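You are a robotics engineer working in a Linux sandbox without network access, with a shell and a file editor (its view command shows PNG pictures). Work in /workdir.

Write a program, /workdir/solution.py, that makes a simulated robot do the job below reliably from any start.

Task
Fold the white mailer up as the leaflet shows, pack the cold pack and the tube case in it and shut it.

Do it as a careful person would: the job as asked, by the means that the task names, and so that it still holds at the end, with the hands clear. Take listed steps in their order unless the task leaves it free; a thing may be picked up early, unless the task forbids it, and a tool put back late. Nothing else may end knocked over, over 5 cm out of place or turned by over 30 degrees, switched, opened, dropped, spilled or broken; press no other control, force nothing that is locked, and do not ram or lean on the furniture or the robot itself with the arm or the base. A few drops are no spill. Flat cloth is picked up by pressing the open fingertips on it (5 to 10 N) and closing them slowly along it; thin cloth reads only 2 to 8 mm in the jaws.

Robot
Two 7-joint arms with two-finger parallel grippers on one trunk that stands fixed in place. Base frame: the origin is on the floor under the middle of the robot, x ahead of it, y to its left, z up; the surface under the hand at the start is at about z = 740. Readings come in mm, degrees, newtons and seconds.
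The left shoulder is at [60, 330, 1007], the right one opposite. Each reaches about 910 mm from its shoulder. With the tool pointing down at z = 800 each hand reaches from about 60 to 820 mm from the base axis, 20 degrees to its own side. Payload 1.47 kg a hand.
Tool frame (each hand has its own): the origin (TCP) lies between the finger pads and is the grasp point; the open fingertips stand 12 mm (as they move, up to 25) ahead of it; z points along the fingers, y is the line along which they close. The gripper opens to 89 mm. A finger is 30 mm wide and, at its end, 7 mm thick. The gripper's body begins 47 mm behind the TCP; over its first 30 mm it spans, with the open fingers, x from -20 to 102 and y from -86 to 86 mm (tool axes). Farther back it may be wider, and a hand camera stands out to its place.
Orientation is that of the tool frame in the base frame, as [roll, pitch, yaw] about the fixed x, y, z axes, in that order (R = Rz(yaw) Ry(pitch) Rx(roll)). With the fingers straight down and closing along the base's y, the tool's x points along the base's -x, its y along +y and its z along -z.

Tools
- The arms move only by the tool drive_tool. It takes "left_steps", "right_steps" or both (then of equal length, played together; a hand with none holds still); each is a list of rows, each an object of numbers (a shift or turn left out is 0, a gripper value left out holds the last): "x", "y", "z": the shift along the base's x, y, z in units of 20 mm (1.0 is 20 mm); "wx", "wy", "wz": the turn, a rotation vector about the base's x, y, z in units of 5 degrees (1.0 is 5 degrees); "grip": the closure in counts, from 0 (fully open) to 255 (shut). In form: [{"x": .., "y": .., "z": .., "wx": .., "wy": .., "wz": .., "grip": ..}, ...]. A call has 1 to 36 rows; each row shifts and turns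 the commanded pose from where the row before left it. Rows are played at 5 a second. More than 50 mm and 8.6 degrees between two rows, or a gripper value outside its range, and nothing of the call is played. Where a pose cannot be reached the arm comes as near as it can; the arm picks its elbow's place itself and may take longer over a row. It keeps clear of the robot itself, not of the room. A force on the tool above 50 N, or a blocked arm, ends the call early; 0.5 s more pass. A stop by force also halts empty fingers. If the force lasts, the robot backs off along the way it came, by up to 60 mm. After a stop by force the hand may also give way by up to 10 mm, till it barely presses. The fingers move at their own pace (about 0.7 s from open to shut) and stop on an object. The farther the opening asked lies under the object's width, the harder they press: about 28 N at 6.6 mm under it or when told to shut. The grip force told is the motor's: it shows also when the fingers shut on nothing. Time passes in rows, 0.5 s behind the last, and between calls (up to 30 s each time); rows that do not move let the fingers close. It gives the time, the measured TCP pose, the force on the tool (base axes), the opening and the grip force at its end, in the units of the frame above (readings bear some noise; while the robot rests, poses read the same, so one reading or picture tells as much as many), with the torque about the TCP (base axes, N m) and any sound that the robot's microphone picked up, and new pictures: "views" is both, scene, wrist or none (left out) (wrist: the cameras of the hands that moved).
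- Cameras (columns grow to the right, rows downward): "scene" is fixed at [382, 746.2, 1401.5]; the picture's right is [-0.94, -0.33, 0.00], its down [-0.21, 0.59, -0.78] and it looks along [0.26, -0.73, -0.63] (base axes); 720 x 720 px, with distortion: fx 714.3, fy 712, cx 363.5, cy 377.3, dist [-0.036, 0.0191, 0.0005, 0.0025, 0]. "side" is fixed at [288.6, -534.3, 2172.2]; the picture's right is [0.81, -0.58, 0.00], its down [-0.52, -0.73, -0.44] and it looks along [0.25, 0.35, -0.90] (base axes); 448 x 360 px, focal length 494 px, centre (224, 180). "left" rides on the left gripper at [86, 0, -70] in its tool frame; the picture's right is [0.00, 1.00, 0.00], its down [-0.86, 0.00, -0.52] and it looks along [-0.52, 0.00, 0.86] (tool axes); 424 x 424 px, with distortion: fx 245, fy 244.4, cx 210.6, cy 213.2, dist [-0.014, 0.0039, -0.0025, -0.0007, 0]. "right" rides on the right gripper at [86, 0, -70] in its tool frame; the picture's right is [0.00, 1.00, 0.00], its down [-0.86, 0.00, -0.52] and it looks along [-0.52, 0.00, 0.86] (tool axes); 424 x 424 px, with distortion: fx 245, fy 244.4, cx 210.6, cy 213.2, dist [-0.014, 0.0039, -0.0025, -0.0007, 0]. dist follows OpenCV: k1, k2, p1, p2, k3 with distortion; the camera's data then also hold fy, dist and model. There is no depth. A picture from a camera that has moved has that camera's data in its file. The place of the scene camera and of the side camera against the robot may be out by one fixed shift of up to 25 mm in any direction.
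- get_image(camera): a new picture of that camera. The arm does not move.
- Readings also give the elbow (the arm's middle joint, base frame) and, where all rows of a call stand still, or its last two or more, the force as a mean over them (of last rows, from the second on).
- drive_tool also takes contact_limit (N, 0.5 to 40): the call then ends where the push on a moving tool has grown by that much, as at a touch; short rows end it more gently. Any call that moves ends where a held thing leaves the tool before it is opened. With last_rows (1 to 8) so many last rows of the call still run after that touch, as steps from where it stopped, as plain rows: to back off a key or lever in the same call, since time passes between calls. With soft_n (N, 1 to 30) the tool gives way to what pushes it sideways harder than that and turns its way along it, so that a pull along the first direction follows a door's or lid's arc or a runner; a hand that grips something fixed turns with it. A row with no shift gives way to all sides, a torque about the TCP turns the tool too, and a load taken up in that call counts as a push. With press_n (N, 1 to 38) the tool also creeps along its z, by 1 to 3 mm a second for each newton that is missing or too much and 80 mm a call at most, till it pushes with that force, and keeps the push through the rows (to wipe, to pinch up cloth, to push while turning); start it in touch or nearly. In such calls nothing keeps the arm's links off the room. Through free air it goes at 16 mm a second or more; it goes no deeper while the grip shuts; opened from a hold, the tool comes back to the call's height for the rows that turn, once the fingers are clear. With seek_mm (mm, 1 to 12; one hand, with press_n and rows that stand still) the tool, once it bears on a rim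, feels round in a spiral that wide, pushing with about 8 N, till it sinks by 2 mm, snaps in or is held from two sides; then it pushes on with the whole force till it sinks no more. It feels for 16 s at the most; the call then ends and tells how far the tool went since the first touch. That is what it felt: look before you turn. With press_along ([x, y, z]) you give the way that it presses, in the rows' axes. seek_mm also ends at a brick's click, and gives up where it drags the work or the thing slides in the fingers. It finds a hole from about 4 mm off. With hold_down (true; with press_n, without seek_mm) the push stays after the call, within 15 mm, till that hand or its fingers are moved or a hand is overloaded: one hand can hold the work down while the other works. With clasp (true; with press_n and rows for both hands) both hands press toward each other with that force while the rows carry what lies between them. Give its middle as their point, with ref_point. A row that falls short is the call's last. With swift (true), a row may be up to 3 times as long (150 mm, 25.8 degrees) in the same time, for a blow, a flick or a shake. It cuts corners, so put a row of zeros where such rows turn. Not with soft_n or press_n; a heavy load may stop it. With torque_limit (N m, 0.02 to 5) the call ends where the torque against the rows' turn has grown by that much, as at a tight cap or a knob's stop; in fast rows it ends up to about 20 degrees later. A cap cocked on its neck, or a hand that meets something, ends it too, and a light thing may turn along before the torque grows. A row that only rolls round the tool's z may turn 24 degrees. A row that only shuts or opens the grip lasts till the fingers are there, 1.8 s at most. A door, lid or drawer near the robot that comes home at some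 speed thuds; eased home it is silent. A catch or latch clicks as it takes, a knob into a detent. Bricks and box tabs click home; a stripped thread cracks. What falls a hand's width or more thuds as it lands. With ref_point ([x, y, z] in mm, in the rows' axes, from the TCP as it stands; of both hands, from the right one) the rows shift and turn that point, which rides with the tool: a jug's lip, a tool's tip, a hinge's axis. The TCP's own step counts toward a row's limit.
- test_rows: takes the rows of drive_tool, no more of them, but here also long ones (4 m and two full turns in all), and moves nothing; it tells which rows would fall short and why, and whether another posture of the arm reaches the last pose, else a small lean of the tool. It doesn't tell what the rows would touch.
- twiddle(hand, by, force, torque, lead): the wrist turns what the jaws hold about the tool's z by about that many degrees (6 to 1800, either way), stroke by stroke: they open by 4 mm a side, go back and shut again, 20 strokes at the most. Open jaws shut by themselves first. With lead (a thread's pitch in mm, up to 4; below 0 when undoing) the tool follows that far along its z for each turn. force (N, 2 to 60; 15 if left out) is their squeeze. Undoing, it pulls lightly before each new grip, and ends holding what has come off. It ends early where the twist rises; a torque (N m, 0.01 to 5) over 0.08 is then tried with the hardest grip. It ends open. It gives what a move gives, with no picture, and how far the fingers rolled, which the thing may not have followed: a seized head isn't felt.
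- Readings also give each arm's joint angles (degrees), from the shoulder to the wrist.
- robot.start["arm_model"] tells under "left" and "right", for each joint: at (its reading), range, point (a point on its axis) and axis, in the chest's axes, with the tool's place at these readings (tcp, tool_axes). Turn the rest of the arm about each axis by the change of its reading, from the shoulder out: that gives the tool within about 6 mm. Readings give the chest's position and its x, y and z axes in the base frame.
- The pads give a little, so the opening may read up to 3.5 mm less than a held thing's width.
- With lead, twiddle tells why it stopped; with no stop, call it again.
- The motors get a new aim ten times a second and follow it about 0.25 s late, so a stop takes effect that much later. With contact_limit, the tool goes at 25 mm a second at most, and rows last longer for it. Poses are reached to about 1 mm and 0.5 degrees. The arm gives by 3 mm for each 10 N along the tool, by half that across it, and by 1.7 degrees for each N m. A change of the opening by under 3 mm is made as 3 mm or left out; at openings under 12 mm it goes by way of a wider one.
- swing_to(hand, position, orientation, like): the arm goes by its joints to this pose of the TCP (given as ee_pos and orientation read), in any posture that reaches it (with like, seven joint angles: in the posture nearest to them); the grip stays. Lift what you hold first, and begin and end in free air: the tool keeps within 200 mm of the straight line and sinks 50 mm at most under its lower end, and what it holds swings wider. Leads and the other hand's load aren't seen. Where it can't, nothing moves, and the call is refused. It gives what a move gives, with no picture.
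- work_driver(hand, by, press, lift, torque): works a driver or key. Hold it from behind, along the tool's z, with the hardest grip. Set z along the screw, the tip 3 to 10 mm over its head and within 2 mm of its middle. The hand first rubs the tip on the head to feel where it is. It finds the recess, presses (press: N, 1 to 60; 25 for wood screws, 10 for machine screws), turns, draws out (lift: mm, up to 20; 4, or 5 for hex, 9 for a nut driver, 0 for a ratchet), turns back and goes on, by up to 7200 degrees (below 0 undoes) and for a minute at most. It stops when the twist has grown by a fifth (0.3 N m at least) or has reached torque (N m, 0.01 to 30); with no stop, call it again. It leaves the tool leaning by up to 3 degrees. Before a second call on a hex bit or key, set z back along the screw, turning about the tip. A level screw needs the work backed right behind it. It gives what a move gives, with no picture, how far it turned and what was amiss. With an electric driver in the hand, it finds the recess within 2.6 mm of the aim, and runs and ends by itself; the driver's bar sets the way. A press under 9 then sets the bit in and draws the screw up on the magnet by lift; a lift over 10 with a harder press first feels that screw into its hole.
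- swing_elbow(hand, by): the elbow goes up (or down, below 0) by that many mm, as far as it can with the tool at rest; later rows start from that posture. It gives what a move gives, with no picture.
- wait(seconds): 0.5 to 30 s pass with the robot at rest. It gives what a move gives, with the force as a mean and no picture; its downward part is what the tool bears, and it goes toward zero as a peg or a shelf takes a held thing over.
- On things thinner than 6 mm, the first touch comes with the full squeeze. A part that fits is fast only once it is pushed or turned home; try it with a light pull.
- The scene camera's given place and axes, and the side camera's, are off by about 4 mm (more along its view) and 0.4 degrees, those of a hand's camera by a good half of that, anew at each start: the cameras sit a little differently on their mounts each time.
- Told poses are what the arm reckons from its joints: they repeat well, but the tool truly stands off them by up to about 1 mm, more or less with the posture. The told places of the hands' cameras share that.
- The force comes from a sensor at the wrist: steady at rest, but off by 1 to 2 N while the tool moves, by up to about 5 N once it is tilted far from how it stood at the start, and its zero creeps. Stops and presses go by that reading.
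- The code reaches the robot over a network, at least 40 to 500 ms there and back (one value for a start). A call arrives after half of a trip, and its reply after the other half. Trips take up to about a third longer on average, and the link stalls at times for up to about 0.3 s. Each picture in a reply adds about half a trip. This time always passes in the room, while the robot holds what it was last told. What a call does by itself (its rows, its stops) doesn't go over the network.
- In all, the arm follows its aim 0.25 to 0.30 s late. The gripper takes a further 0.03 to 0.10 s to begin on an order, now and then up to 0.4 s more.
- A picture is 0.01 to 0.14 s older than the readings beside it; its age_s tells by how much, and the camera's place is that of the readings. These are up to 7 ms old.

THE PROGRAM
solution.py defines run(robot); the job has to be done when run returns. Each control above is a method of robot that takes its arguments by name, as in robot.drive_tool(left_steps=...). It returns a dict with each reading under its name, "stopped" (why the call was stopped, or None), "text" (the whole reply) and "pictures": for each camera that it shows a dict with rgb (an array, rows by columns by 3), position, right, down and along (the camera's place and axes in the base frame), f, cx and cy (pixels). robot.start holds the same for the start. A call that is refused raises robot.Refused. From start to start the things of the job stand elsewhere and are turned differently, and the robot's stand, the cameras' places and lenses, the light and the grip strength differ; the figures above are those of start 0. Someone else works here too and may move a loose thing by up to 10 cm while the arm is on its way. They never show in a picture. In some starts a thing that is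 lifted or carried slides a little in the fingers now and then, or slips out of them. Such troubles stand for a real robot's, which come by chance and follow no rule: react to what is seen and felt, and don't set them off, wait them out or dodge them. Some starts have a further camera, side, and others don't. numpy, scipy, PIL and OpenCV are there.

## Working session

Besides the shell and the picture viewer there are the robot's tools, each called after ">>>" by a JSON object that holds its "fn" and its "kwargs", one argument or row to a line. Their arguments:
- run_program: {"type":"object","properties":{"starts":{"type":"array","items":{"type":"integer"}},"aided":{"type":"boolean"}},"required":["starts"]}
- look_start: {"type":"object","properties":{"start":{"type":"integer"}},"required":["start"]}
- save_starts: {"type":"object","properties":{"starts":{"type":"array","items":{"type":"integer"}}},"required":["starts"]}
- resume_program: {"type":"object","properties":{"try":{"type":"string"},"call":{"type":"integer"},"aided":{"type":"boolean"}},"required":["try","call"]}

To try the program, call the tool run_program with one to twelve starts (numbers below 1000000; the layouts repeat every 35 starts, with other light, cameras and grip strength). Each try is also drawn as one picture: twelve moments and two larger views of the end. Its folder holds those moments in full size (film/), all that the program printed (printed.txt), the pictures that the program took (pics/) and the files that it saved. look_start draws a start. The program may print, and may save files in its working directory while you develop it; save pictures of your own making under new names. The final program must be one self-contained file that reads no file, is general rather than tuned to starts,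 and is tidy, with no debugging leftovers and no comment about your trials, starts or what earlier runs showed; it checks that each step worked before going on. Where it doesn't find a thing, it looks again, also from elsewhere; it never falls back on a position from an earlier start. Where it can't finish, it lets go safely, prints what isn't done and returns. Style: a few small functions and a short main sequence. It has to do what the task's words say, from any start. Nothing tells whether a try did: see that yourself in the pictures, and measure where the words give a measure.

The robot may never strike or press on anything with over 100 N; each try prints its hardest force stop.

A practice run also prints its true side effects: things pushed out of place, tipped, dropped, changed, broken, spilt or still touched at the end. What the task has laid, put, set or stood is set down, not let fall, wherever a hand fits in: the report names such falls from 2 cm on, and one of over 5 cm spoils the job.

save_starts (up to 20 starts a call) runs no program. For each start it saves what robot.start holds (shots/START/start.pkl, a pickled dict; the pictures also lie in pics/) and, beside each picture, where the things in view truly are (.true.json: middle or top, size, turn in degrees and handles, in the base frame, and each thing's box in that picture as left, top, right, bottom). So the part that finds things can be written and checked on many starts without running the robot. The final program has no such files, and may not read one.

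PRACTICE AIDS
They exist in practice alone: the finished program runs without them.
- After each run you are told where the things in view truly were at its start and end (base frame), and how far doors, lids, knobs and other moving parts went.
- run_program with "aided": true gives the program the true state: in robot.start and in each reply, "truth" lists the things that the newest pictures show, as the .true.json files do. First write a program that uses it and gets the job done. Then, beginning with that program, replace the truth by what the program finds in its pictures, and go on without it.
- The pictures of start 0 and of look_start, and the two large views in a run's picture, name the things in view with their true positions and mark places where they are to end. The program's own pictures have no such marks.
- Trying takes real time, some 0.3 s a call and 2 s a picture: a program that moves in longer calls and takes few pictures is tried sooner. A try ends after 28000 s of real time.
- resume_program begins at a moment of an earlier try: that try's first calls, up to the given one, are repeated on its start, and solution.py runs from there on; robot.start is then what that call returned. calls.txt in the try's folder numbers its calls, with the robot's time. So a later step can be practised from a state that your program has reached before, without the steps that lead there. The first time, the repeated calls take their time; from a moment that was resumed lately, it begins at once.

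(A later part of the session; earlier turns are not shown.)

```bash
cd /workdir; grep -h "stopped\|TROUBLE" runs/092*/log.txt | cut -c1-220; cp w/sol.py w/sol_v12.py; cp w/sol.py solution.py; python3 w/lint.py solution.py; diff w/sol_v11.py solution.py; grep -n "open(\|pickle\|truth\|#" solution.py | grep -v "^[0-9]*:# ---"; python3 w/evi.py 076 089 | head -1
```

```text
   #20 drive t30 r [ 612 -322  771] F[ 0.2 -0.1  0.1] w48.0 g27 J[  0  31   0 109   1  40  69] stopped in row 5 (right hand): the force on the tool changed by as much as was asked; the commanded pose now lies on the row'
   #20 drive t32 r [ 484 -465  772] F[ 0.5 -0.1 -0.5] w48.1 g27 J[-11  16  -6 133   3  32 -13] stopped in row 5 (right hand): the force on the tool changed by as much as was asked; the commanded pose now lies on the row'
unused run
206,207c206,208
<         black = light < np.where(cv2.blur(green, (3, 3)) > 0.09, 26, 42)
<         gripper = black | (np.arange(len(light))[:, None] > self.centre[1] + 0.62 * self.focal[1])
---
>         right, down = (np.indices(light.shape)[::-1].T - self.centre).T / self.focal[:, None, None]
>         at_fingers, greenish = down > np.maximum(0.09, 1.2 * np.abs(right)), cv2.blur(green, (3, 3)) > 0.09
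>         gripper = (light < np.select([at_fingers, greenish], [58, 26], 42)) | (down > 0.62)
806c807,810
<     """Drags the blank toward goal under a fingertip of each hand; the blank lags behind them."""
---
>     """Drags the blank toward goal under a fingertip of each hand; the blank lags behind them.
> 
>     In wide turns close to the robot the hands lean ahead, which keeps their wrists from straightening.
>     """
814c818,819
<     paths = {hand: [resting(p, hand.reaching(p, Q @ tool(hand.side, 10))) for p, Q in zip(way + inward, turns)]
---
>     ahead = turn(Y, np.clip(570 - box.x, 0, abs(angle)) / 8)
>     paths = {hand: [resting(p, hand.reaching(p, ahead @ Q @ tool(hand.side, 10))) for p, Q in zip(way + inward, turns)]
18:BEAM = 162.0  # the front of the robot's own cross-beam, whose top is level with the table
26:HINGE = np.array((54, 64.3))  # v and z of the lid's crease
249 160 [-0.69   -0.53   -0.19   -0.0618 -0.03  ] [0.64   0.7921 0.9    0.96  ]Exception ignored on flushing sys.stdout:
BrokenPipeError: [Errno 32] Broken pipe
```

>>> {"fn": "run_program", "kwargs": {
  "starts": [141,142,143,144,145,146,147,148,149,165,166,171],
  "aided": false
}}

```text
start 141: the program ran to its end; ended at 706 s after 318 calls; force stops 0; side effects: none; picture: runs/093_start141/film.png
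truly, at the start (base frame, mm): white mailer middle [579.0, 51.0, 741.0], turned -106.0 degrees; cold pack middle [712.0, 316.0, 748.0], turned -44.0 degrees; white mailer inside top [583.0, 49.0, 743.0], turned -106.0 degrees; tube case middle [606.0, -307.0, 751.0], turned -138.0 degrees; white mailer right inner wall middle [526.0, -136.0, 741.0], turned to 0.0 degrees (shut 90.0, open 0.0); white mailer right wall top middle [535.0, -103.0, 741.0], turned to 0.0 degrees (shut 90.0, open 0.0); white mailer right front ear middle [467.0, -36.0, 741.0], turned to -0.0 degrees (shut 90.0, open 0.0); white mailer right outer wall middle [545.0, -70.0, 741.0], turned to -0.0 degrees (shut 90.0, open 0.0); white mailer left front ear middle [529.0, 183.0, 741.0], turned to -0.0 degrees (shut 90.0, open 0.0); white mailer left wall top middle [622.0, 204.0, 741.0], turned to 0.0 degrees (shut 90.0, open 0.0); white mailer left outer wall middle [613.0, 171.0, 741.0], turned to -0.0 degrees (shut 90.0, open 0.0); white mailer left inner wall middle [632.0, 237.0, 741.0], turned to 0.0 degrees (shut 90.0, open 0.0); white mailer right back ear middle [629.0, -82.0, 741.0], turned to 0.0 degrees (shut 90.0, open 0.0); white mailer front wall middle [497.0, 74.0, 741.0], turned to 0.0 degrees (shut 90.0, open 0.0); white mailer left back ear middle [691.0, 137.0, 741.0], turned to 0.0 degrees (shut 90.0, open 0.0); white mailer right lid wing middle [713.0, -97.0, 741.0], turned to 0.0 degrees (shut 90.0, open 0.0)
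truly, at the end (base frame, mm): white mailer middle [474.0, 2.0, 741.0], turned 90.0 degrees; cold pack middle [480.0, 6.0, 751.0], turned 89.0 degrees; white mailer inside top [470.0, 2.0, 743.0], turned 90.0 degrees; tube case middle [476.0, 2.0, 771.0], turned 91.0 degrees; white mailer right wall top middle [473.0, 92.0, 805.0], turned to 81.7 degrees (shut 90.0, open 0.0); white mailer left wall top middle [474.0, -88.0, 805.0], turned to 80.9 degrees (shut 90.0, open 0.0); white mailer right lid wing middle [472.0, 84.0, 779.0], turned to 89.2 degrees (shut 90.0, open 0.0); white mailer right back ear middle [444.0, 92.0, 771.0], turned to 89.5 degrees (shut 90.0, open 0.0); white mailer left back ear middle [444.0, -88.0, 771.0], turned to 89.5 degrees (shut 90.0, open 0.0); white mailer left lid wing middle [473.0, -78.0, 779.0], turned to 96.3 degrees (shut 90.0, open 0.0); white mailer right outer wall middle [473.0, 95.0, 773.0], turned to 89.6 degrees (shut 90.0, open 0.0); white mailer right inner wall middle [473.0, 88.0, 775.0], turned to 97.5 degrees (shut 90.0, open 0.0); white mailer left outer wall middle [474.0, -92.0, 773.0], turned to 89.6 degrees (shut 90.0, open 0.0); white mailer left inner wall middle [474.0, -85.0, 775.0], turned to 98.4 degrees (shut 90.0, open 0.0); white mailer right front ear middle [504.0, 92.0, 772.0], turned to 89.5 degrees (shut 90.0, open 0.0); white mailer lid middle [473.0, 2.0, 802.0], turned to 91.3 degrees (shut 90.0, open 0.0)
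truly, parts that move: white mailer right inner wall turns from 90 (shut) to 0 (open) degrees: 0 at the start, 0 to 100.4 on the way, 97.5 at the end; white mailer right wall top turns from 90 (shut) to 0 (open) degrees: 0 at the start, 0 to 99.2 on the way, 81.7 at the end; white mailer right front ear turns from 90 (shut) to 0 (open) degrees: -0 at the start, -6.2 to 160.2 on the way, 89.5 at the end; white mailer right outer wall turns from 90 (shut) to 0 (open) degrees: -0 at the start, -0.3 to 90.4 on the way, 89.6 at the end; white mailer left front ear turns from 90 (shut) to 0 (open) degrees: -0 at the start, -6.2 to 161.4 on the way, 89.5 at the end; white mailer left wall top turns from 90 (shut) to 0 (open) degrees: 0 at the start, 0 to 99 on the way, 80.9 at the end; white mailer left outer wall turns from 90 (shut) to 0 (open) degrees: -0 at the start, -0 to 90.4 on the way, 89.6 at the end; white mailer left inner wall turns from 90 (shut) to 0 (open) degrees: 0 at the start, 0 to 105.2 on the way, 98.4 at the end
The mailer is folded, packed and shut.

start 142: the program ran to its end; ended at 679 s after 300 calls; force stops 0; side effects: none; picture: runs/093_start142/film.png
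truly, at the start (base frame, mm): white mailer middle [548.0, -116.0, 741.0], turned 146.0 degrees; cold pack middle [652.0, 297.0, 748.0], turned -84.0 degrees; white mailer inside top [546.0, -119.0, 743.0], turned 146.0 degrees; tube case middle [652.0, -489.0, 751.0], turned -12.0 degrees; white mailer right front ear middle [502.0, 18.0, 741.0], turned to -0.0 degrees (shut 90.0, open 0.0); white mailer right inner wall middle [388.0, -6.0, 741.0], turned to -0.0 degrees (shut 90.0, open 0.0); white mailer right wall top middle [416.0, -25.0, 741.0], turned to -0.0 degrees (shut 90.0, open 0.0); white mailer right outer wall middle [445.0, -45.0, 741.0], turned to -0.0 degrees (shut 90.0, open 0.0); white mailer tuck flap middle [407.0, -321.0, 741.0], turned to -0.0 degrees (shut 90.0, open 0.0); white mailer lid middle [452.0, -255.0, 741.0], turned to -0.0 degrees (shut 90.0, open 0.0); white mailer left lid wing middle [539.0, -315.0, 741.0], turned to 0.0 degrees (shut 90.0, open 0.0); white mailer front wall middle [596.0, -45.0, 741.0], turned to 0.0 degrees (shut 90.0, open 0.0); white mailer right lid wing middle [365.0, -196.0, 741.0], turned to 0.0 degrees (shut 90.0, open 0.0); white mailer right back ear middle [407.0, -121.0, 741.0], turned to 0.0 degrees (shut 90.0, open 0.0); white mailer back wall middle [499.0, -186.0, 741.0], turned to -0.0 degrees (shut 90.0, open 0.0); white mailer left back ear middle [594.0, -249.0, 741.0], turned to 0.0 degrees (shut 90.0, open 0.0)
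truly, at the end (base frame, mm): white mailer middle [476.0, -7.0, 741.0], turned 90.0 degrees; cold pack middle [481.0, -10.0, 751.0], turned -89.0 degrees; white mailer inside top [472.0, -7.0, 743.0], turned 90.0 degrees; tube case middle [479.0, -6.0, 771.0], turned -90.0 degrees; white mailer right wall top middle [477.0, 84.0, 805.0], turned to 80.8 degrees (shut 90.0, open 0.0); white mailer left wall top middle [476.0, -97.0, 805.0], turned to 81.0 degrees (shut 90.0, open 0.0); white mailer right lid wing middle [476.0, 76.0, 779.0], turned to 89.6 degrees (shut 90.0, open 0.0); white mailer right back ear middle [447.0, 84.0, 771.0], turned to 89.5 degrees (shut 90.0, open 0.0); white mailer left lid wing middle [475.0, -86.0, 779.0], turned to 96.2 degrees (shut 90.0, open 0.0); white mailer left back ear middle [446.0, -97.0, 771.0], turned to 89.5 degrees (shut 90.0, open 0.0); white mailer right outer wall middle [477.0, 87.0, 773.0], turned to 89.6 degrees (shut 90.0, open 0.0); white mailer right inner wall middle [477.0, 80.0, 775.0], turned to 98.4 degrees (shut 90.0, open 0.0); white mailer left outer wall middle [476.0, -100.0, 773.0], turned to 89.6 degrees (shut 90.0, open 0.0); white mailer left inner wall middle [476.0, -93.0, 775.0], turned to 98.3 degrees (shut 90.0, open 0.0); white mailer lid middle [476.0, -7.0, 802.0], turned to 91.3 degrees (shut 90.0, open 0.0); white mailer right front ear middle [508.0, 83.0, 772.0], turned to 89.5 degrees (shut 90.0, open 0.0)
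truly, parts that move: white mailer right front ear turns from 90 (shut) to 0 (open) degrees: -0 at the start, -8.2 to 161.1 on the way, 89.5 at the end; white mailer right inner wall turns from 90 (shut) to 0 (open) degrees: -0 at the start, -0 to 108.2 on the way, 98.4 at the end; white mailer right wall top turns from 90 (shut) to 0 (open) degrees: -0 at the start, -0 to 99.3 on the way, 80.8 at the end; white mailer right outer wall turns from 90 (shut) to 0 (open) degrees: -0 at the start, -0.4 to 90.4 on the way, 89.6 at the end; white mailer tuck flap turns from 90 (shut) to 0 (open) degrees: -0 at the start, -0 to 121.1 on the way, 88.3 at the end; white mailer lid turns from 90 (shut) to 0 (open) degrees: -0 at the start, -34.3 to 91.3 on the way, 91.3 at the end; white mailer left lid wing turns from 90 (shut) to 0 (open) degrees: 0 at the start, 0 to 172 on the way, 96.2 at the end; white mailer front wall turns from 90 (shut) to 0 (open) degrees: 0 at the start, 0 to 138.7 on the way, 89.2 at the end
The mailer is folded, packed and shut.

start 143: the program ran to its end; ended at 735 s after 344 calls; force stops 0; side effects: none; picture: runs/093_start143/film.png
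truly, at the start (base frame, mm): white mailer middle [531.0, 42.0, 741.0], turned -79.0 degrees; cold pack middle [663.0, 307.0, 748.0], turned -65.0 degrees; white mailer inside top [535.0, 43.0, 743.0], turned -79.0 degrees; tube case middle [711.0, -303.0, 751.0], turned -125.0 degrees; white mailer left front ear middle [426.0, 137.0, 741.0], turned to -0.0 degrees (shut 90.0, open 0.0); white mailer left wall top middle [499.0, 199.0, 741.0], turned to 0.0 degrees (shut 90.0, open 0.0); white mailer left inner wall middle [492.0, 233.0, 741.0], turned to 0.0 degrees (shut 90.0, open 0.0); white mailer left outer wall middle [506.0, 165.0, 741.0], turned to -0.0 degrees (shut 90.0, open 0.0); white mailer front wall middle [447.0, 26.0, 741.0], turned to 0.0 degrees (shut 90.0, open 0.0); white mailer left back ear middle [590.0, 171.0, 741.0], turned to 0.0 degrees (shut 90.0, open 0.0); white mailer back wall middle [615.0, 59.0, 741.0], turned to -0.0 degrees (shut 90.0, open 0.0); white mailer left lid wing middle [676.0, 179.0, 741.0], turned to 0.0 degrees (shut 90.0, open 0.0); white mailer right front ear middle [471.0, -86.0, 741.0], turned to -0.0 degrees (shut 90.0, open 0.0); white mailer lid middle [697.0, 76.0, 741.0], turned to -0.0 degrees (shut 90.0, open 0.0)
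truly, at the end (base frame, mm): white mailer middle [469.0, 2.0, 741.0], turned 91.0 degrees; cold pack middle [475.0, 0.0, 751.0], turned -89.0 degrees; white mailer inside top [465.0, 2.0, 743.0], turned 91.0 degrees; tube case middle [470.0, 2.0, 771.0], turned -89.0 degrees; white mailer right wall top middle [467.0, 92.0, 805.0], turned to 80.4 degrees (shut 90.0, open 0.0); white mailer left wall top middle [471.0, -88.0, 805.0], turned to 80.2 degrees (shut 90.0, open 0.0); white mailer right lid wing middle [466.0, 82.0, 779.0], turned to 95.6 degrees (shut 90.0, open 0.0); white mailer left lid wing middle [469.0, -80.0, 779.0], turned to 89.3 degrees (shut 90.0, open 0.0); white mailer right back ear middle [438.0, 92.0, 771.0], turned to 89.5 degrees (shut 90.0, open 0.0); white mailer left back ear middle [441.0, -88.0, 771.0], turned to 89.5 degrees (shut 90.0, open 0.0); white mailer right outer wall middle [467.0, 96.0, 773.0], turned to 89.6 degrees (shut 90.0, open 0.0); white mailer right inner wall middle [467.0, 89.0, 775.0], turned to 98.8 degrees (shut 90.0, open 0.0); white mailer left outer wall middle [471.0, -91.0, 773.0], turned to 89.6 degrees (shut 90.0, open 0.0); white mailer left inner wall middle [471.0, -84.0, 775.0], turned to 99.0 degrees (shut 90.0, open 0.0); white mailer right front ear middle [498.0, 93.0, 772.0], turned to 89.5 degrees (shut 90.0, open 0.0); white mailer lid middle [469.0, 2.0, 802.0], turned to 91.3 degrees (shut 90.0, open 0.0)
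truly, parts that move: white mailer left front ear turns from 90 (shut) to 0 (open) degrees: -0 at the start, -6.8 to 159.4 on the way, 89.5 at the end; white mailer left wall top turns from 90 (shut) to 0 (open) degrees: 0 at the start, 0 to 99.3 on the way, 80.2 at the end; white mailer left inner wall turns from 90 (shut) to 0 (open) degrees: 0 at the start, 0 to 109.6 on the way, 99 at the end; white mailer left outer wall turns from 90 (shut) to 0 (open) degrees: -0 at the start, -0.4 to 90.4 on the way, 89.6 at the end; white mailer front wall turns from 90 (shut) to 0 (open) degrees: 0 at the start, 0 to 138.1 on the way, 89.2 at the end; white mailer left back ear turns from 90 (shut) to 0 (open) degrees: 0 at the start, -27.1 to 168 on the way, 89.5 at the end; white mailer back wall turns from 90 (shut) to 0 (open) degrees: -0 at the start, -0.1 to 146.1 on the way, 91.2 at the end; white mailer left lid wing turns from 90 (shut) to 0 (open) degrees: 0 at the start, -7.9 to 172 on the way, 89.3 at the end
set_aside: the cold pack is not under the hand
The mailer is folded, packed and shut.

start 144: the program ran to its end; ended at 782 s after 385 calls; force stops 0; side effects: none; picture: runs/093_start144/film.png
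truly, at the start (base frame, mm): white mailer middle [406.0, -47.0, 741.0], turned -76.0 degrees; cold pack middle [601.0, 326.0, 748.0], turned 172.0 degrees; white mailer inside top [410.0, -46.0, 743.0], turned -76.0 degrees; tube case middle [483.0, -349.0, 751.0], turned -6.0 degrees; white mailer right inner wall middle [454.0, -235.0, 741.0], turned to 0.0 degrees (shut 90.0, open 0.0); white mailer left inner wall middle [357.0, 141.0, 741.0], turned to 0.0 degrees (shut 90.0, open 0.0); white mailer left back ear middle [459.0, 85.0, 741.0], turned to 0.0 degrees (shut 90.0, open 0.0); white mailer right wall top middle [446.0, -201.0, 741.0], turned to 0.0 degrees (shut 90.0, open 0.0); white mailer left wall top middle [366.0, 108.0, 741.0], turned to 0.0 degrees (shut 90.0, open 0.0); white mailer left outer wall middle [375.0, 74.0, 741.0], turned to -0.0 degrees (shut 90.0, open 0.0); white mailer right back ear middle [516.0, -136.0, 741.0], turned to 0.0 degrees (shut 90.0, open 0.0); white mailer right outer wall middle [437.0, -168.0, 741.0], turned to -0.0 degrees (shut 90.0, open 0.0); white mailer left lid wing middle [544.0, 98.0, 741.0], turned to 0.0 degrees (shut 90.0, open 0.0); white mailer right lid wing middle [596.0, -106.0, 741.0], turned to 0.0 degrees (shut 90.0, open 0.0); white mailer left front ear middle [296.0, 42.0, 741.0], turned to -0.0 degrees (shut 90.0, open 0.0); white mailer back wall middle [489.0, -25.0, 741.0], turned to -0.0 degrees (shut 90.0, open 0.0)
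truly, at the end (base frame, mm): white mailer middle [473.0, 0.0, 741.0], turned 90.0 degrees; cold pack middle [477.0, -2.0, 751.0], turned -90.0 degrees; white mailer inside top [469.0, 0.0, 743.0], turned 90.0 degrees; tube case middle [476.0, 2.0, 771.0], turned -90.0 degrees; white mailer left wall top middle [473.0, -90.0, 805.0], turned to 80.0 degrees (shut 90.0, open 0.0); white mailer right wall top middle [472.0, 90.0, 805.0], turned to 80.4 degrees (shut 90.0, open 0.0); white mailer left lid wing middle [472.0, -82.0, 779.0], turned to 89.1 degrees (shut 90.0, open 0.0); white mailer left back ear middle [444.0, -90.0, 771.0], turned to 89.5 degrees (shut 90.0, open 0.0); white mailer right lid wing middle [471.0, 80.0, 779.0], turned to 96.0 degrees (shut 90.0, open 0.0); white mailer right back ear middle [442.0, 90.0, 771.0], turned to 89.5 degrees (shut 90.0, open 0.0); white mailer left outer wall middle [473.0, -93.0, 773.0], turned to 89.6 degrees (shut 90.0, open 0.0); white mailer left inner wall middle [473.0, -86.0, 775.0], turned to 99.2 degrees (shut 90.0, open 0.0); white mailer right outer wall middle [472.0, 94.0, 773.0], turned to 89.6 degrees (shut 90.0, open 0.0); white mailer right inner wall middle [472.0, 87.0, 775.0], turned to 98.9 degrees (shut 90.0, open 0.0); white mailer lid middle [472.0, 0.0, 802.0], turned to 91.3 degrees (shut 90.0, open 0.0); white mailer right front ear middle [502.0, 91.0, 772.0], turned to 89.5 degrees (shut 90.0, open 0.0)
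truly, parts that move: white mailer right inner wall turns from 90 (shut) to 0 (open) degrees: 0 at the start, 0 to 109.8 on the way, 98.9 at the end; white mailer left inner wall turns from 90 (shut) to 0 (open) degrees: 0 at the start, 0 to 110 on the way, 99.2 at the end; white mailer left back ear turns from 90 (shut) to 0 (open) degrees: 0 at the start, -27.9 to 169.7 on the way, 89.5 at the end; white mailer right wall top turns from 90 (shut) to 0 (open) degrees: 0 at the start, 0 to 98.7 on the way, 80.4 at the end; white mailer left wall top turns from 90 (shut) to 0 (open) degrees: 0 at the start, 0 to 99.1 on the way, 80 at the end; white mailer left outer wall turns from 90 (shut) to 0 (open) degrees: -0 at the start, -0 to 90.3 on the way, 89.6 at the end; white mailer right back ear turns from 90 (shut) to 0 (open) degrees: 0 at the start, -27.9 to 162.8 on the way, 89.5 at the end; white mailer right outer wall turns from 90 (shut) to 0 (open) degrees: -0 at the start, -0 to 90.4 on the way, 89.6 at the end
pack: the cold pack has slipped out
pack: the tube case is not under the hand
The mailer is folded, packed and shut.

start 145: the program ran to its end; ended at 699 s after 328 calls; force stops 0; side effects: none; picture: runs/093_start145/film.png
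truly, at the start (base frame, mm): white mailer middle [650.0, 33.0, 741.0], turned 43.0 degrees; cold pack middle [618.0, 392.0, 748.0], turned -128.0 degrees; white mailer inside top [647.0, 36.0, 743.0], turned 43.0 degrees; tube case middle [654.0, -267.0, 751.0], turned -60.0 degrees; white mailer right lid wing middle [612.0, 229.0, 741.0], turned to 0.0 degrees (shut 90.0, open 0.0); white mailer left front ear middle [623.0, -106.0, 741.0], turned to -0.0 degrees (shut 90.0, open 0.0); white mailer lid middle [535.0, 158.0, 741.0], turned to -0.0 degrees (shut 90.0, open 0.0); white mailer tuck flap middle [481.0, 217.0, 741.0], turned to -0.0 degrees (shut 90.0, open 0.0); white mailer left inner wall middle [507.0, -98.0, 741.0], turned to 0.0 degrees (shut 90.0, open 0.0); white mailer left wall top middle [533.0, -75.0, 741.0], turned to 0.0 degrees (shut 90.0, open 0.0); white mailer right back ear middle [676.0, 172.0, 741.0], turned to 0.0 degrees (shut 90.0, open 0.0); white mailer left outer wall middle [558.0, -52.0, 741.0], turned to -0.0 degrees (shut 90.0, open 0.0); white mailer back wall middle [592.0, 96.0, 741.0], turned to -0.0 degrees (shut 90.0, open 0.0); white mailer front wall middle [708.0, -29.0, 741.0], turned to 0.0 degrees (shut 90.0, open 0.0); white mailer left lid wing middle [458.0, 87.0, 741.0], turned to 0.0 degrees (shut 90.0, open 0.0); white mailer right outer wall middle [742.0, 118.0, 741.0], turned to -0.0 degrees (shut 90.0, open 0.0)
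truly, at the end (base frame, mm): white mailer middle [478.0, 0.0, 741.0], turned 91.0 degrees; cold pack middle [484.0, -3.0, 751.0], turned -90.0 degrees; white mailer inside top [474.0, 0.0, 743.0], turned 91.0 degrees; tube case middle [482.0, 0.0, 771.0], turned -89.0 degrees; white mailer left wall top middle [479.0, -90.0, 805.0], turned to 81.0 degrees (shut 90.0, open 0.0); white mailer right wall top middle [476.0, 90.0, 805.0], turned to 80.2 degrees (shut 90.0, open 0.0); white mailer left lid wing middle [478.0, -83.0, 779.0], turned to 89.3 degrees (shut 90.0, open 0.0); white mailer left back ear middle [450.0, -91.0, 771.0], turned to 89.5 degrees (shut 90.0, open 0.0); white mailer right lid wing middle [475.0, 79.0, 779.0], turned to 95.7 degrees (shut 90.0, open 0.0); white mailer right back ear middle [447.0, 89.0, 771.0], turned to 89.5 degrees (shut 90.0, open 0.0); white mailer left outer wall middle [479.0, -94.0, 773.0], turned to 89.6 degrees (shut 90.0, open 0.0); white mailer left inner wall middle [479.0, -87.0, 775.0], turned to 98.3 degrees (shut 90.0, open 0.0); white mailer right outer wall middle [476.0, 93.0, 773.0], turned to 89.6 degrees (shut 90.0, open 0.0); white mailer right inner wall middle [476.0, 86.0, 775.0], turned to 99.0 degrees (shut 90.0, open 0.0); white mailer lid middle [478.0, 0.0, 802.0], turned to 91.3 degrees (shut 90.0, open 0.0); white mailer left front ear middle [510.0, -90.0, 772.0], turned to 89.5 degrees (shut 90.0, open 0.0)
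truly, parts that move: white mailer right lid wing turns from 90 (shut) to 0 (open) degrees: 0 at the start, 0 to 172 on the way, 95.7 at the end; white mailer left front ear turns from 90 (shut) to 0 (open) degrees: -0 at the start, -8.1 to 158.2 on the way, 89.5 at the end; white mailer lid turns from 90 (shut) to 0 (open) degrees: -0 at the start, -33.8 to 91.3 on the way, 91.3 at the end; white mailer tuck flap turns from 90 (shut) to 0 (open) degrees: -0 at the start, -0 to 120.2 on the way, 88.3 at the end; white mailer left inner wall turns from 90 (shut) to 0 (open) degrees: 0 at the start, 0 to 108.9 on the way, 98.3 at the end; white mailer left wall top turns from 90 (shut) to 0 (open) degrees: 0 at the start, 0 to 98.9 on the way, 81 at the end; white mailer right back ear turns from 90 (shut) to 0 (open) degrees: 0 at the start, -25.4 to 165.8 on the way, 89.5 at the end; white mailer left outer wall turns from 90 (shut) to 0 (open) degrees: -0 at the start, -0.5 to 90.4 on the way, 89.6 at the end
The mailer is folded, packed and shut.

start 146: the program ran to its end; ended at 727 s after 315 calls; force stops 0; side effects: none; picture: runs/093_start146/film.png
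truly, at the start (base frame, mm): white mailer middle [684.0, -31.0, 741.0], turned 70.0 degrees; cold pack middle [783.0, 398.0, 748.0], turned -28.0 degrees; white mailer inside top [680.0, -30.0, 743.0], turned 70.0 degrees; tube case middle [761.0, -389.0, 751.0], turned -24.0 degrees; white mailer tuck flap middle [449.0, 54.0, 741.0], turned to -0.0 degrees (shut 90.0, open 0.0); white mailer right lid wing middle [560.0, 126.0, 741.0], turned to 0.0 degrees (shut 90.0, open 0.0); white mailer lid middle [524.0, 27.0, 741.0], turned to -0.0 degrees (shut 90.0, open 0.0); white mailer right back ear middle [643.0, 105.0, 741.0], turned to 0.0 degrees (shut 90.0, open 0.0); white mailer back wall middle [603.0, -2.0, 741.0], turned to -0.0 degrees (shut 90.0, open 0.0); white mailer left lid wing middle [489.0, -72.0, 741.0], turned to 0.0 degrees (shut 90.0, open 0.0); white mailer left back ear middle [566.0, -109.0, 741.0], turned to 0.0 degrees (shut 90.0, open 0.0); white mailer right outer wall middle [726.0, 87.0, 741.0], turned to -0.0 degrees (shut 90.0, open 0.0); white mailer right wall top middle [738.0, 120.0, 741.0], turned to 0.0 degrees (shut 90.0, open 0.0); white mailer right inner wall middle [750.0, 152.0, 741.0], turned to 0.0 degrees (shut 90.0, open 0.0); white mailer left outer wall middle [641.0, -149.0, 741.0], turned to -0.0 degrees (shut 90.0, open 0.0)
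truly, at the end (base frame, mm): white mailer middle [574.0, -2.0, 741.0], turned 89.0 degrees; cold pack middle [580.0, 4.0, 751.0], turned 90.0 degrees; white mailer inside top [570.0, -2.0, 743.0], turned 89.0 degrees; tube case middle [577.0, 0.0, 771.0], turned -91.0 degrees; white mailer left wall top middle [572.0, -92.0, 805.0], turned to 80.6 degrees (shut 90.0, open 0.0); white mailer right wall top middle [576.0, 88.0, 805.0], turned to 80.7 degrees (shut 90.0, open 0.0); white mailer left lid wing middle [571.0, -84.0, 779.0], turned to 89.5 degrees (shut 90.0, open 0.0); white mailer left back ear middle [542.0, -91.0, 771.0], turned to 89.5 degrees (shut 90.0, open 0.0); white mailer right back ear middle [546.0, 89.0, 771.0], turned to 89.5 degrees (shut 90.0, open 0.0); white mailer right lid wing middle [574.0, 78.0, 779.0], turned to 96.5 degrees (shut 90.0, open 0.0); white mailer left outer wall middle [572.0, -95.0, 773.0], turned to 89.6 degrees (shut 90.0, open 0.0); white mailer left inner wall middle [572.0, -88.0, 775.0], turned to 98.6 degrees (shut 90.0, open 0.0); white mailer right outer wall middle [576.0, 92.0, 773.0], turned to 89.6 degrees (shut 90.0, open 0.0); white mailer right inner wall middle [575.0, 85.0, 775.0], turned to 98.6 degrees (shut 90.0, open 0.0); white mailer left front ear middle [602.0, -92.0, 772.0], turned to 89.5 degrees (shut 90.0, open 0.0); white mailer lid middle [573.0, -2.0, 802.0], turned to 91.3 degrees (shut 90.0, open 0.0)
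truly, parts that move: white mailer tuck flap turns from 90 (shut) to 0 (open) degrees: -0 at the start, -0 to 120.2 on the way, 88.3 at the end; white mailer right lid wing turns from 90 (shut) to 0 (open) degrees: 0 at the start, 0 to 172 on the way, 96.5 at the end; white mailer lid turns from 90 (shut) to 0 (open) degrees: -0 at the start, -35.2 to 91.3 on the way, 91.3 at the end; white mailer right back ear turns from 90 (shut) to 0 (open) degrees: 0 at the start, -22.5 to 167.2 on the way, 89.5 at the end; white mailer back wall turns from 90 (shut) to 0 (open) degrees: -0 at the start, -0.1 to 144.4 on the way, 91.2 at the end; white mailer left lid wing turns from 90 (shut) to 0 (open) degrees: 0 at the start, -8.9 to 172 on the way, 89.5 at the end; white mailer left back ear turns from 90 (shut) to 0 (open) degrees: 0 at the start, -22.5 to 165.7 on the way, 89.5 at the end; white mailer right outer wall turns from 90 (shut) to 0 (open) degrees: -0 at the start, -0 to 90.4 on the way, 89.6 at the end
The mailer is folded, packed and shut.

start 147: the program ran to its end; ended at 765 s after 344 calls; force stops 0; side effects: none; picture: runs/093_start147/film.png
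truly, at the start (base frame, mm): white mailer middle [562.0, 83.0, 741.0], turned -76.0 degrees; cold pack middle [565.0, 458.0, 748.0], turned -33.0 degrees; white mailer inside top [566.0, 84.0, 743.0], turned -76.0 degrees; tube case middle [501.0, -209.0, 751.0], turned -155.0 degrees; white mailer left inner wall middle [515.0, 271.0, 741.0], turned to 0.0 degrees (shut 90.0, open 0.0); white mailer left wall top middle [523.0, 238.0, 741.0], turned to 0.0 degrees (shut 90.0, open 0.0); white mailer right front ear middle [508.0, -48.0, 741.0], turned to -0.0 degrees (shut 90.0, open 0.0); white mailer front wall middle [479.0, 62.0, 741.0], turned to 0.0 degrees (shut 90.0, open 0.0); white mailer left outer wall middle [532.0, 204.0, 741.0], turned to -0.0 degrees (shut 90.0, open 0.0); white mailer left front ear middle [453.0, 173.0, 741.0], turned to -0.0 degrees (shut 90.0, open 0.0); white mailer left back ear middle [616.0, 213.0, 741.0], turned to 0.0 degrees (shut 90.0, open 0.0); white mailer right outer wall middle [592.0, -39.0, 741.0], turned to -0.0 degrees (shut 90.0, open 0.0); white mailer right wall top middle [601.0, -73.0, 741.0], turned to 0.0 degrees (shut 90.0, open 0.0); white mailer right inner wall middle [609.0, -106.0, 741.0], turned to 0.0 degrees (shut 90.0, open 0.0); white mailer left lid wing middle [701.0, 226.0, 741.0], turned to 0.0 degrees (shut 90.0, open 0.0); white mailer right back ear middle [671.0, -7.0, 741.0], turned to 0.0 degrees (shut 90.0, open 0.0)
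truly, at the end (base frame, mm): white mailer middle [478.0, 3.0, 741.0], turned 89.0 degrees; cold pack middle [483.0, 6.0, 751.0], turned 88.0 degrees; white mailer inside top [474.0, 3.0, 743.0], turned 89.0 degrees; tube case middle [483.0, 3.0, 771.0], turned 88.0 degrees; white mailer right wall top middle [479.0, 93.0, 805.0], turned to 80.5 degrees (shut 90.0, open 0.0); white mailer left wall top middle [477.0, -87.0, 805.0], turned to 80.5 degrees (shut 90.0, open 0.0); white mailer left lid wing middle [476.0, -79.0, 779.0], turned to 89.1 degrees (shut 90.0, open 0.0); white mailer right lid wing middle [478.0, 83.0, 779.0], turned to 96.2 degrees (shut 90.0, open 0.0); white mailer right back ear middle [449.0, 94.0, 771.0], turned to 89.5 degrees (shut 90.0, open 0.0); white mailer left back ear middle [447.0, -87.0, 771.0], turned to 89.5 degrees (shut 90.0, open 0.0); white mailer right outer wall middle [479.0, 97.0, 773.0], turned to 89.6 degrees (shut 90.0, open 0.0); white mailer left outer wall middle [476.0, -90.0, 773.0], turned to 89.6 degrees (shut 90.0, open 0.0); white mailer right inner wall middle [479.0, 89.0, 775.0], turned to 98.8 degrees (shut 90.0, open 0.0); white mailer left inner wall middle [477.0, -83.0, 775.0], turned to 98.8 degrees (shut 90.0, open 0.0); white mailer lid middle [478.0, 3.0, 802.0], turned to 91.3 degrees (shut 90.0, open 0.0); white mailer left front ear middle [507.0, -87.0, 772.0], turned to 89.5 degrees (shut 90.0, open 0.0)
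truly, parts that move: white mailer left inner wall turns from 90 (shut) to 0 (open) degrees: 0 at the start, 0 to 101.4 on the way, 98.8 at the end; white mailer left wall top turns from 90 (shut) to 0 (open) degrees: 0 at the start, 0 to 99.4 on the way, 80.5 at the end; white mailer right front ear turns from 90 (shut) to 0 (open) degrees: -0 at the start, -6.3 to 161.3 on the way, 89.5 at the end; white mailer front wall turns from 90 (shut) to 0 (open) degrees: 0 at the start, 0 to 137.9 on the way, 89.2 at the end; white mailer left outer wall turns from 90 (shut) to 0 (open) degrees: -0 at the start, -0.4 to 90.4 on the way, 89.6 at the end; white mailer left front ear turns from 90 (shut) to 0 (open) degrees: -0 at the start, -6.3 to 160.4 on the way, 89.5 at the end; white mailer left back ear turns from 90 (shut) to 0 (open) degrees: 0 at the start, -27.7 to 165.5 on the way, 89.5 at the end; white mailer right outer wall turns from 90 (shut) to 0 (open) degrees: -0 at the start, -0 to 90.4 on the way, 89.6 at the end
set_aside: the tube case is not under the hand
The mailer is folded, packed and shut.

start 148: the program ran to its end; ended at 730 s after 343 calls; force stops 0; side effects: none; picture: runs/093_start148/film.png
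truly, at the start (base frame, mm): white mailer middle [583.0, -54.0, 741.0], turned 85.0 degrees; cold pack middle [612.0, 337.0, 748.0], turned -103.0 degrees; white mailer inside top [579.0, -53.0, 743.0], turned 85.0 degrees; tube case middle [522.0, -424.0, 751.0], turned -34.0 degrees; white mailer right inner wall middle [601.0, 140.0, 741.0], turned to 0.0 degrees (shut 90.0, open 0.0); white mailer right wall top middle [598.0, 105.0, 741.0], turned to 0.0 degrees (shut 90.0, open 0.0); white mailer left inner wall middle [566.0, -247.0, 741.0], turned to 0.0 degrees (shut 90.0, open 0.0); white mailer left wall top middle [569.0, -213.0, 741.0], turned to 0.0 degrees (shut 90.0, open 0.0); white mailer left back ear middle [489.0, -159.0, 741.0], turned to 0.0 degrees (shut 90.0, open 0.0); white mailer right outer wall middle [594.0, 71.0, 741.0], turned to -0.0 degrees (shut 90.0, open 0.0); white mailer right back ear middle [510.0, 67.0, 741.0], turned to 0.0 degrees (shut 90.0, open 0.0); white mailer left outer wall middle [572.0, -178.0, 741.0], turned to -0.0 degrees (shut 90.0, open 0.0); white mailer left lid wing middle [405.0, -143.0, 741.0], turned to 0.0 degrees (shut 90.0, open 0.0); white mailer right front ear middle [677.0, 52.0, 741.0], turned to -0.0 degrees (shut 90.0, open 0.0); white mailer right lid wing middle [424.0, 66.0, 741.0], turned to 0.0 degrees (shut 90.0, open 0.0); white mailer left front ear middle [657.0, -175.0, 741.0], turned to -0.0 degrees (shut 90.0, open 0.0)
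truly, at the end (base frame, mm): white mailer middle [471.0, 2.0, 741.0], turned 90.0 degrees; cold pack middle [475.0, 0.0, 751.0], turned -90.0 degrees; white mailer inside top [467.0, 2.0, 743.0], turned 90.0 degrees; tube case middle [477.0, 1.0, 771.0], turned -91.0 degrees; white mailer left wall top middle [470.0, -88.0, 805.0], turned to 80.3 degrees (shut 90.0, open 0.0); white mailer right wall top middle [471.0, 92.0, 805.0], turned to 80.7 degrees (shut 90.0, open 0.0); white mailer left lid wing middle [469.0, -80.0, 779.0], turned to 89.1 degrees (shut 90.0, open 0.0); white mailer left back ear middle [441.0, -88.0, 771.0], turned to 89.5 degrees (shut 90.0, open 0.0); white mailer right lid wing middle [470.0, 82.0, 779.0], turned to 96.2 degrees (shut 90.0, open 0.0); white mailer right back ear middle [442.0, 93.0, 771.0], turned to 89.5 degrees (shut 90.0, open 0.0); white mailer left outer wall middle [470.0, -91.0, 773.0], turned to 89.6 degrees (shut 90.0, open 0.0); white mailer left inner wall middle [470.0, -84.0, 775.0], turned to 99.0 degrees (shut 90.0, open 0.0); white mailer right outer wall middle [471.0, 96.0, 773.0], turned to 89.6 degrees (shut 90.0, open 0.0); white mailer right inner wall middle [471.0, 89.0, 775.0], turned to 98.6 degrees (shut 90.0, open 0.0); white mailer left front ear middle [501.0, -88.0, 772.0], turned to 89.5 degrees (shut 90.0, open 0.0); white mailer lid middle [471.0, 2.0, 802.0], turned to 91.3 degrees (shut 90.0, open 0.0)
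truly, parts that move: white mailer right inner wall turns from 90 (shut) to 0 (open) degrees: 0 at the start, 0 to 109.5 on the way, 98.6 at the end; white mailer right wall top turns from 90 (shut) to 0 (open) degrees: 0 at the start, 0 to 99.3 on the way, 80.7 at the end; white mailer left inner wall turns from 90 (shut) to 0 (open) degrees: 0 at the start, 0 to 110 on the way, 99 at the end; white mailer left wall top turns from 90 (shut) to 0 (open) degrees: 0 at the start, 0 to 99.3 on the way, 80.3 at the end; white mailer left back ear turns from 90 (shut) to 0 (open) degrees: 0 at the start, -28.1 to 167.4 on the way, 89.5 at the end; white mailer right outer wall turns from 90 (shut) to 0 (open) degrees: -0 at the start, -0 to 90.4 on the way, 89.6 at the end; white mailer right back ear turns from 90 (shut) to 0 (open) degrees: 0 at the start, -28.1 to 165.9 on the way, 89.5 at the end; white mailer left outer wall turns from 90 (shut) to 0 (open) degrees: -0 at the start, -0.1 to 90.3 on the way, 89.6 at the end
The mailer is folded, packed and shut.

start 149: the program ran to its end; ended at 721 s after 334 calls; force stops 0; side effects: none; picture: runs/093_start149/film.png
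truly, at the start (base frame, mm): white mailer middle [547.0, 40.0, 741.0], turned -167.0 degrees; cold pack middle [568.0, 473.0, 748.0], turned 62.0 degrees; white mailer inside top [548.0, 36.0, 743.0], turned -167.0 degrees; tube case middle [490.0, -265.0, 751.0], turned -57.0 degrees; white mailer right lid wing middle [481.0, -149.0, 741.0], turned to 0.0 degrees (shut 90.0, open 0.0); white mailer right back ear middle [454.0, -67.0, 741.0], turned to 0.0 degrees (shut 90.0, open 0.0); white mailer lid middle [584.0, -126.0, 741.0], turned to -0.0 degrees (shut 90.0, open 0.0); white mailer right wall top middle [391.0, 5.0, 741.0], turned to 0.0 degrees (shut 90.0, open 0.0); white mailer right outer wall middle [425.0, 12.0, 741.0], turned to -0.0 degrees (shut 90.0, open 0.0); white mailer back wall middle [566.0, -44.0, 741.0], turned to -0.0 degrees (shut 90.0, open 0.0); white mailer right inner wall middle [357.0, -3.0, 741.0], turned to 0.0 degrees (shut 90.0, open 0.0); white mailer tuck flap middle [602.0, -204.0, 741.0], turned to -0.0 degrees (shut 90.0, open 0.0); white mailer right front ear middle [417.0, 97.0, 741.0], turned to -0.0 degrees (shut 90.0, open 0.0); white mailer left lid wing middle [687.0, -103.0, 741.0], turned to 0.0 degrees (shut 90.0, open 0.0); white mailer front wall middle [528.0, 123.0, 741.0], turned to 0.0 degrees (shut 90.0, open 0.0); white mailer left back ear middle [676.0, -17.0, 741.0], turned to 0.0 degrees (shut 90.0, open 0.0)
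truly, at the end (base frame, mm): white mailer middle [468.0, -2.0, 741.0], turned 91.0 degrees; cold pack middle [473.0, 0.0, 751.0], turned 92.0 degrees; white mailer inside top [464.0, -3.0, 743.0], turned 91.0 degrees; white mailer right wall top middle [467.0, 88.0, 805.0], turned to 80.7 degrees (shut 90.0, open 0.0); white mailer left wall top middle [469.0, -93.0, 805.0], turned to 81.4 degrees (shut 90.0, open 0.0); white mailer right lid wing middle [466.0, 80.0, 779.0], turned to 89.2 degrees (shut 90.0, open 0.0); white mailer right back ear middle [437.0, 87.0, 771.0], turned to 89.5 degrees (shut 90.0, open 0.0); white mailer left lid wing middle [468.0, -82.0, 779.0], turned to 96.1 degrees (shut 90.0, open 0.0); white mailer left back ear middle [439.0, -93.0, 771.0], turned to 89.5 degrees (shut 90.0, open 0.0); white mailer right outer wall middle [467.0, 91.0, 773.0], turned to 89.6 degrees (shut 90.0, open 0.0); white mailer right inner wall middle [467.0, 84.0, 775.0], turned to 98.6 degrees (shut 90.0, open 0.0); white mailer left outer wall middle [469.0, -96.0, 773.0], turned to 89.6 degrees (shut 90.0, open 0.0); white mailer left inner wall middle [469.0, -89.0, 775.0], turned to 97.8 degrees (shut 90.0, open 0.0); white mailer right front ear middle [497.0, 88.0, 772.0], turned to 89.5 degrees (shut 90.0, open 0.0); white mailer lid middle [468.0, -2.0, 802.0], turned to 91.3 degrees (shut 90.0, open 0.0); white mailer left front ear middle [500.0, -92.0, 772.0], turned to 89.5 degrees (shut 90.0, open 0.0)
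truly, parts that move: white mailer right lid wing turns from 90 (shut) to 0 (open) degrees: 0 at the start, -7.2 to 172 on the way, 89.2 at the end; white mailer right back ear turns from 90 (shut) to 0 (open) degrees: 0 at the start, -28.8 to 169.1 on the way, 89.5 at the end; white mailer lid turns from 90 (shut) to 0 (open) degrees: -0 at the start, -34.7 to 91.3 on the way, 91.3 at the end; white mailer right wall top turns from 90 (shut) to 0 (open) degrees: 0 at the start, 0 to 98.9 on the way, 80.7 at the end; white mailer right outer wall turns from 90 (shut) to 0 (open) degrees: -0 at the start, -0 to 90.4 on the way, 89.6 at the end; white mailer back wall turns from 90 (shut) to 0 (open) degrees: -0 at the start, -0.1 to 147.2 on the way, 91.2 at the end; white mailer right inner wall turns from 90 (shut) to 0 (open) degrees: 0 at the start, 0 to 109 on the way, 98.6 at the end; white mailer tuck flap turns from 90 (shut) to 0 (open) degrees: -0 at the start, -0 to 120.2 on the way, 88.3 at the end
The mailer is folded, packed and shut.

start 165: the program ran to its end; ended at 851 s after 383 calls; force stops 1, the hardest at 50 N; side effects: none; picture: runs/093_start165/film.png
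truly, at the start (base frame, mm): white mailer middle [489.0, -24.0, 741.0], turned -71.0 degrees; cold pack middle [685.0, 270.0, 748.0], turned -31.0 degrees; white mailer inside top [492.0, -22.0, 743.0], turned -71.0 degrees; tube case middle [474.0, -330.0, 751.0], turned -124.0 degrees; white mailer right front ear middle [447.0, -159.0, 741.0], turned to -0.0 degrees (shut 90.0, open 0.0); white mailer right inner wall middle [552.0, -207.0, 741.0], turned to 0.0 degrees (shut 90.0, open 0.0); white mailer right wall top middle [541.0, -175.0, 741.0], turned to 0.0 degrees (shut 90.0, open 0.0); white mailer right outer wall middle [530.0, -142.0, 741.0], turned to -0.0 degrees (shut 90.0, open 0.0); white mailer front wall middle [408.0, -52.0, 741.0], turned to 0.0 degrees (shut 90.0, open 0.0); white mailer right back ear middle [605.0, -103.0, 741.0], turned to 0.0 degrees (shut 90.0, open 0.0); white mailer back wall middle [570.0, 4.0, 741.0], turned to -0.0 degrees (shut 90.0, open 0.0); white mailer right lid wing middle [683.0, -67.0, 741.0], turned to 0.0 degrees (shut 90.0, open 0.0); white mailer left front ear middle [372.0, 56.0, 741.0], turned to -0.0 degrees (shut 90.0, open 0.0); white mailer lid middle [649.0, 32.0, 741.0], turned to -0.0 degrees (shut 90.0, open 0.0); white mailer left outer wall middle [448.0, 94.0, 741.0], turned to -0.0 degrees (shut 90.0, open 0.0)
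truly, at the end (base frame, mm): white mailer middle [477.0, -11.0, 741.0], turned 91.0 degrees; cold pack middle [484.0, -6.0, 751.0], turned 91.0 degrees; white mailer inside top [473.0, -11.0, 743.0], turned 91.0 degrees; tube case middle [480.0, -11.0, 771.0], turned -89.0 degrees; white mailer right wall top middle [476.0, 79.0, 805.0], turned to 80.9 degrees (shut 90.0, open 0.0); white mailer left wall top middle [479.0, -101.0, 805.0], turned to 80.2 degrees (shut 90.0, open 0.0); white mailer right lid wing middle [475.0, 68.0, 779.0], turned to 96.5 degrees (shut 90.0, open 0.0); white mailer right back ear middle [446.0, 78.0, 771.0], turned to 89.5 degrees (shut 90.0, open 0.0); white mailer left lid wing middle [478.0, -93.0, 779.0], turned to 89.5 degrees (shut 90.0, open 0.0); white mailer left back ear middle [450.0, -102.0, 771.0], turned to 89.5 degrees (shut 90.0, open 0.0); white mailer right outer wall middle [475.0, 82.0, 773.0], turned to 89.6 degrees (shut 90.0, open 0.0); white mailer right inner wall middle [476.0, 75.0, 775.0], turned to 98.4 degrees (shut 90.0, open 0.0); white mailer left outer wall middle [479.0, -105.0, 773.0], turned to 89.6 degrees (shut 90.0, open 0.0); white mailer left inner wall middle [479.0, -97.0, 775.0], turned to 99.0 degrees (shut 90.0, open 0.0); white mailer right front ear middle [506.0, 80.0, 772.0], turned to 89.5 degrees (shut 90.0, open 0.0); white mailer lid middle [477.0, -11.0, 802.0], turned to 91.3 degrees (shut 90.0, open 0.0)
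truly, parts that move: white mailer right front ear turns from 90 (shut) to 0 (open) degrees: -0 at the start, -6.2 to 159 on the way, 89.5 at the end; white mailer right inner wall turns from 90 (shut) to 0 (open) degrees: 0 at the start, 0 to 108.4 on the way, 98.4 at the end; white mailer right wall top turns from 90 (shut) to 0 (open) degrees: 0 at the start, 0 to 99 on the way, 80.9 at the end; white mailer right outer wall turns from 90 (shut) to 0 (open) degrees: -0 at the start, -0.2 to 90.4 on the way, 89.6 at the end; white mailer front wall turns from 90 (shut) to 0 (open) degrees: 0 at the start, 0 to 137.8 on the way, 89.2 at the end; white mailer right back ear turns from 90 (shut) to 0 (open) degrees: 0 at the start, -27.9 to 166.9 on the way, 89.5 at the end; white mailer back wall turns from 90 (shut) to 0 (open) degrees: -0 at the start, -0.1 to 146.5 on the way, 91.2 at the end; white mailer right lid wing turns from 90 (shut) to 0 (open) degrees: 0 at the start, 0 to 172 on the way, 96.5 at the end
raise_side_wall: stopped in row 4 (right hand): the force on the tool passed its limit at 50 N (the readings are from after the stop); the commanded pose is now the measured one
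pack: stopped in row 2 (right hand): the held thing left the tool; the commanded pose is now the measured one
The mailer is folded, packed and shut.

start 166: the program ran to its end; ended at 704 s after 324 calls; force stops 0; side effects: none; picture: runs/093_start166/film.png
truly, at the start (base frame, mm): white mailer middle [477.0, 80.0, 741.0], turned -105.0 degrees; cold pack middle [631.0, 398.0, 748.0], turned -144.0 degrees; white mailer inside top [481.0, 79.0, 743.0], turned -105.0 degrees; tube case middle [458.0, -292.0, 751.0], turned -69.0 degrees; white mailer right inner wall middle [426.0, -107.0, 741.0], turned to 0.0 degrees (shut 90.0, open 0.0); white mailer right wall top middle [435.0, -74.0, 741.0], turned to 0.0 degrees (shut 90.0, open 0.0); white mailer right outer wall middle [444.0, -40.0, 741.0], turned to -0.0 degrees (shut 90.0, open 0.0); white mailer right back ear middle [528.0, -51.0, 741.0], turned to 0.0 degrees (shut 90.0, open 0.0); white mailer right front ear middle [366.0, -7.0, 741.0], turned to -0.0 degrees (shut 90.0, open 0.0); white mailer right lid wing middle [613.0, -66.0, 741.0], turned to 0.0 degrees (shut 90.0, open 0.0); white mailer back wall middle [559.0, 58.0, 741.0], turned to -0.0 degrees (shut 90.0, open 0.0); white mailer front wall middle [395.0, 103.0, 741.0], turned to 0.0 degrees (shut 90.0, open 0.0); white mailer left front ear middle [425.0, 212.0, 741.0], turned to -0.0 degrees (shut 90.0, open 0.0); white mailer lid middle [640.0, 36.0, 741.0], turned to -0.0 degrees (shut 90.0, open 0.0); white mailer left outer wall middle [510.0, 201.0, 741.0], turned to -0.0 degrees (shut 90.0, open 0.0); white mailer left wall top middle [519.0, 235.0, 741.0], turned to 0.0 degrees (shut 90.0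, open 0.0)
truly, at the end (base frame, mm): white mailer middle [470.0, -4.0, 741.0], turned 89.0 degrees; cold pack middle [475.0, -6.0, 751.0], turned -91.0 degrees; tube case middle [473.0, -4.0, 771.0], turned -91.0 degrees; white mailer left wall top middle [468.0, -94.0, 805.0], turned to 80.2 degrees (shut 90.0, open 0.0); white mailer right wall top middle [471.0, 87.0, 805.0], turned to 80.2 degrees (shut 90.0, open 0.0); white mailer right lid wing middle [470.0, 79.0, 779.0], turned to 89.1 degrees (shut 90.0, open 0.0); white mailer left lid wing middle [467.0, -83.0, 779.0], turned to 96.2 degrees (shut 90.0, open 0.0); white mailer left back ear middle [439.0, -93.0, 771.0], turned to 89.5 degrees (shut 90.0, open 0.0); white mailer right back ear middle [441.0, 87.0, 771.0], turned to 89.5 degrees (shut 90.0, open 0.0); white mailer left outer wall middle [468.0, -97.0, 773.0], turned to 89.6 degrees (shut 90.0, open 0.0); white mailer left inner wall middle [468.0, -90.0, 775.0], turned to 99.0 degrees (shut 90.0, open 0.0); white mailer right outer wall middle [471.0, 90.0, 773.0], turned to 89.6 degrees (shut 90.0, open 0.0); white mailer right inner wall middle [471.0, 83.0, 775.0], turned to 99.0 degrees (shut 90.0, open 0.0); white mailer left front ear middle [499.0, -94.0, 772.0], turned to 89.5 degrees (shut 90.0, open 0.0); white mailer lid middle [469.0, -4.0, 802.0], turned to 91.3 degrees (shut 90.0, open 0.0); white mailer back wall middle [416.0, -3.0, 773.0], turned to 91.2 degrees (shut 90.0, open 0.0)
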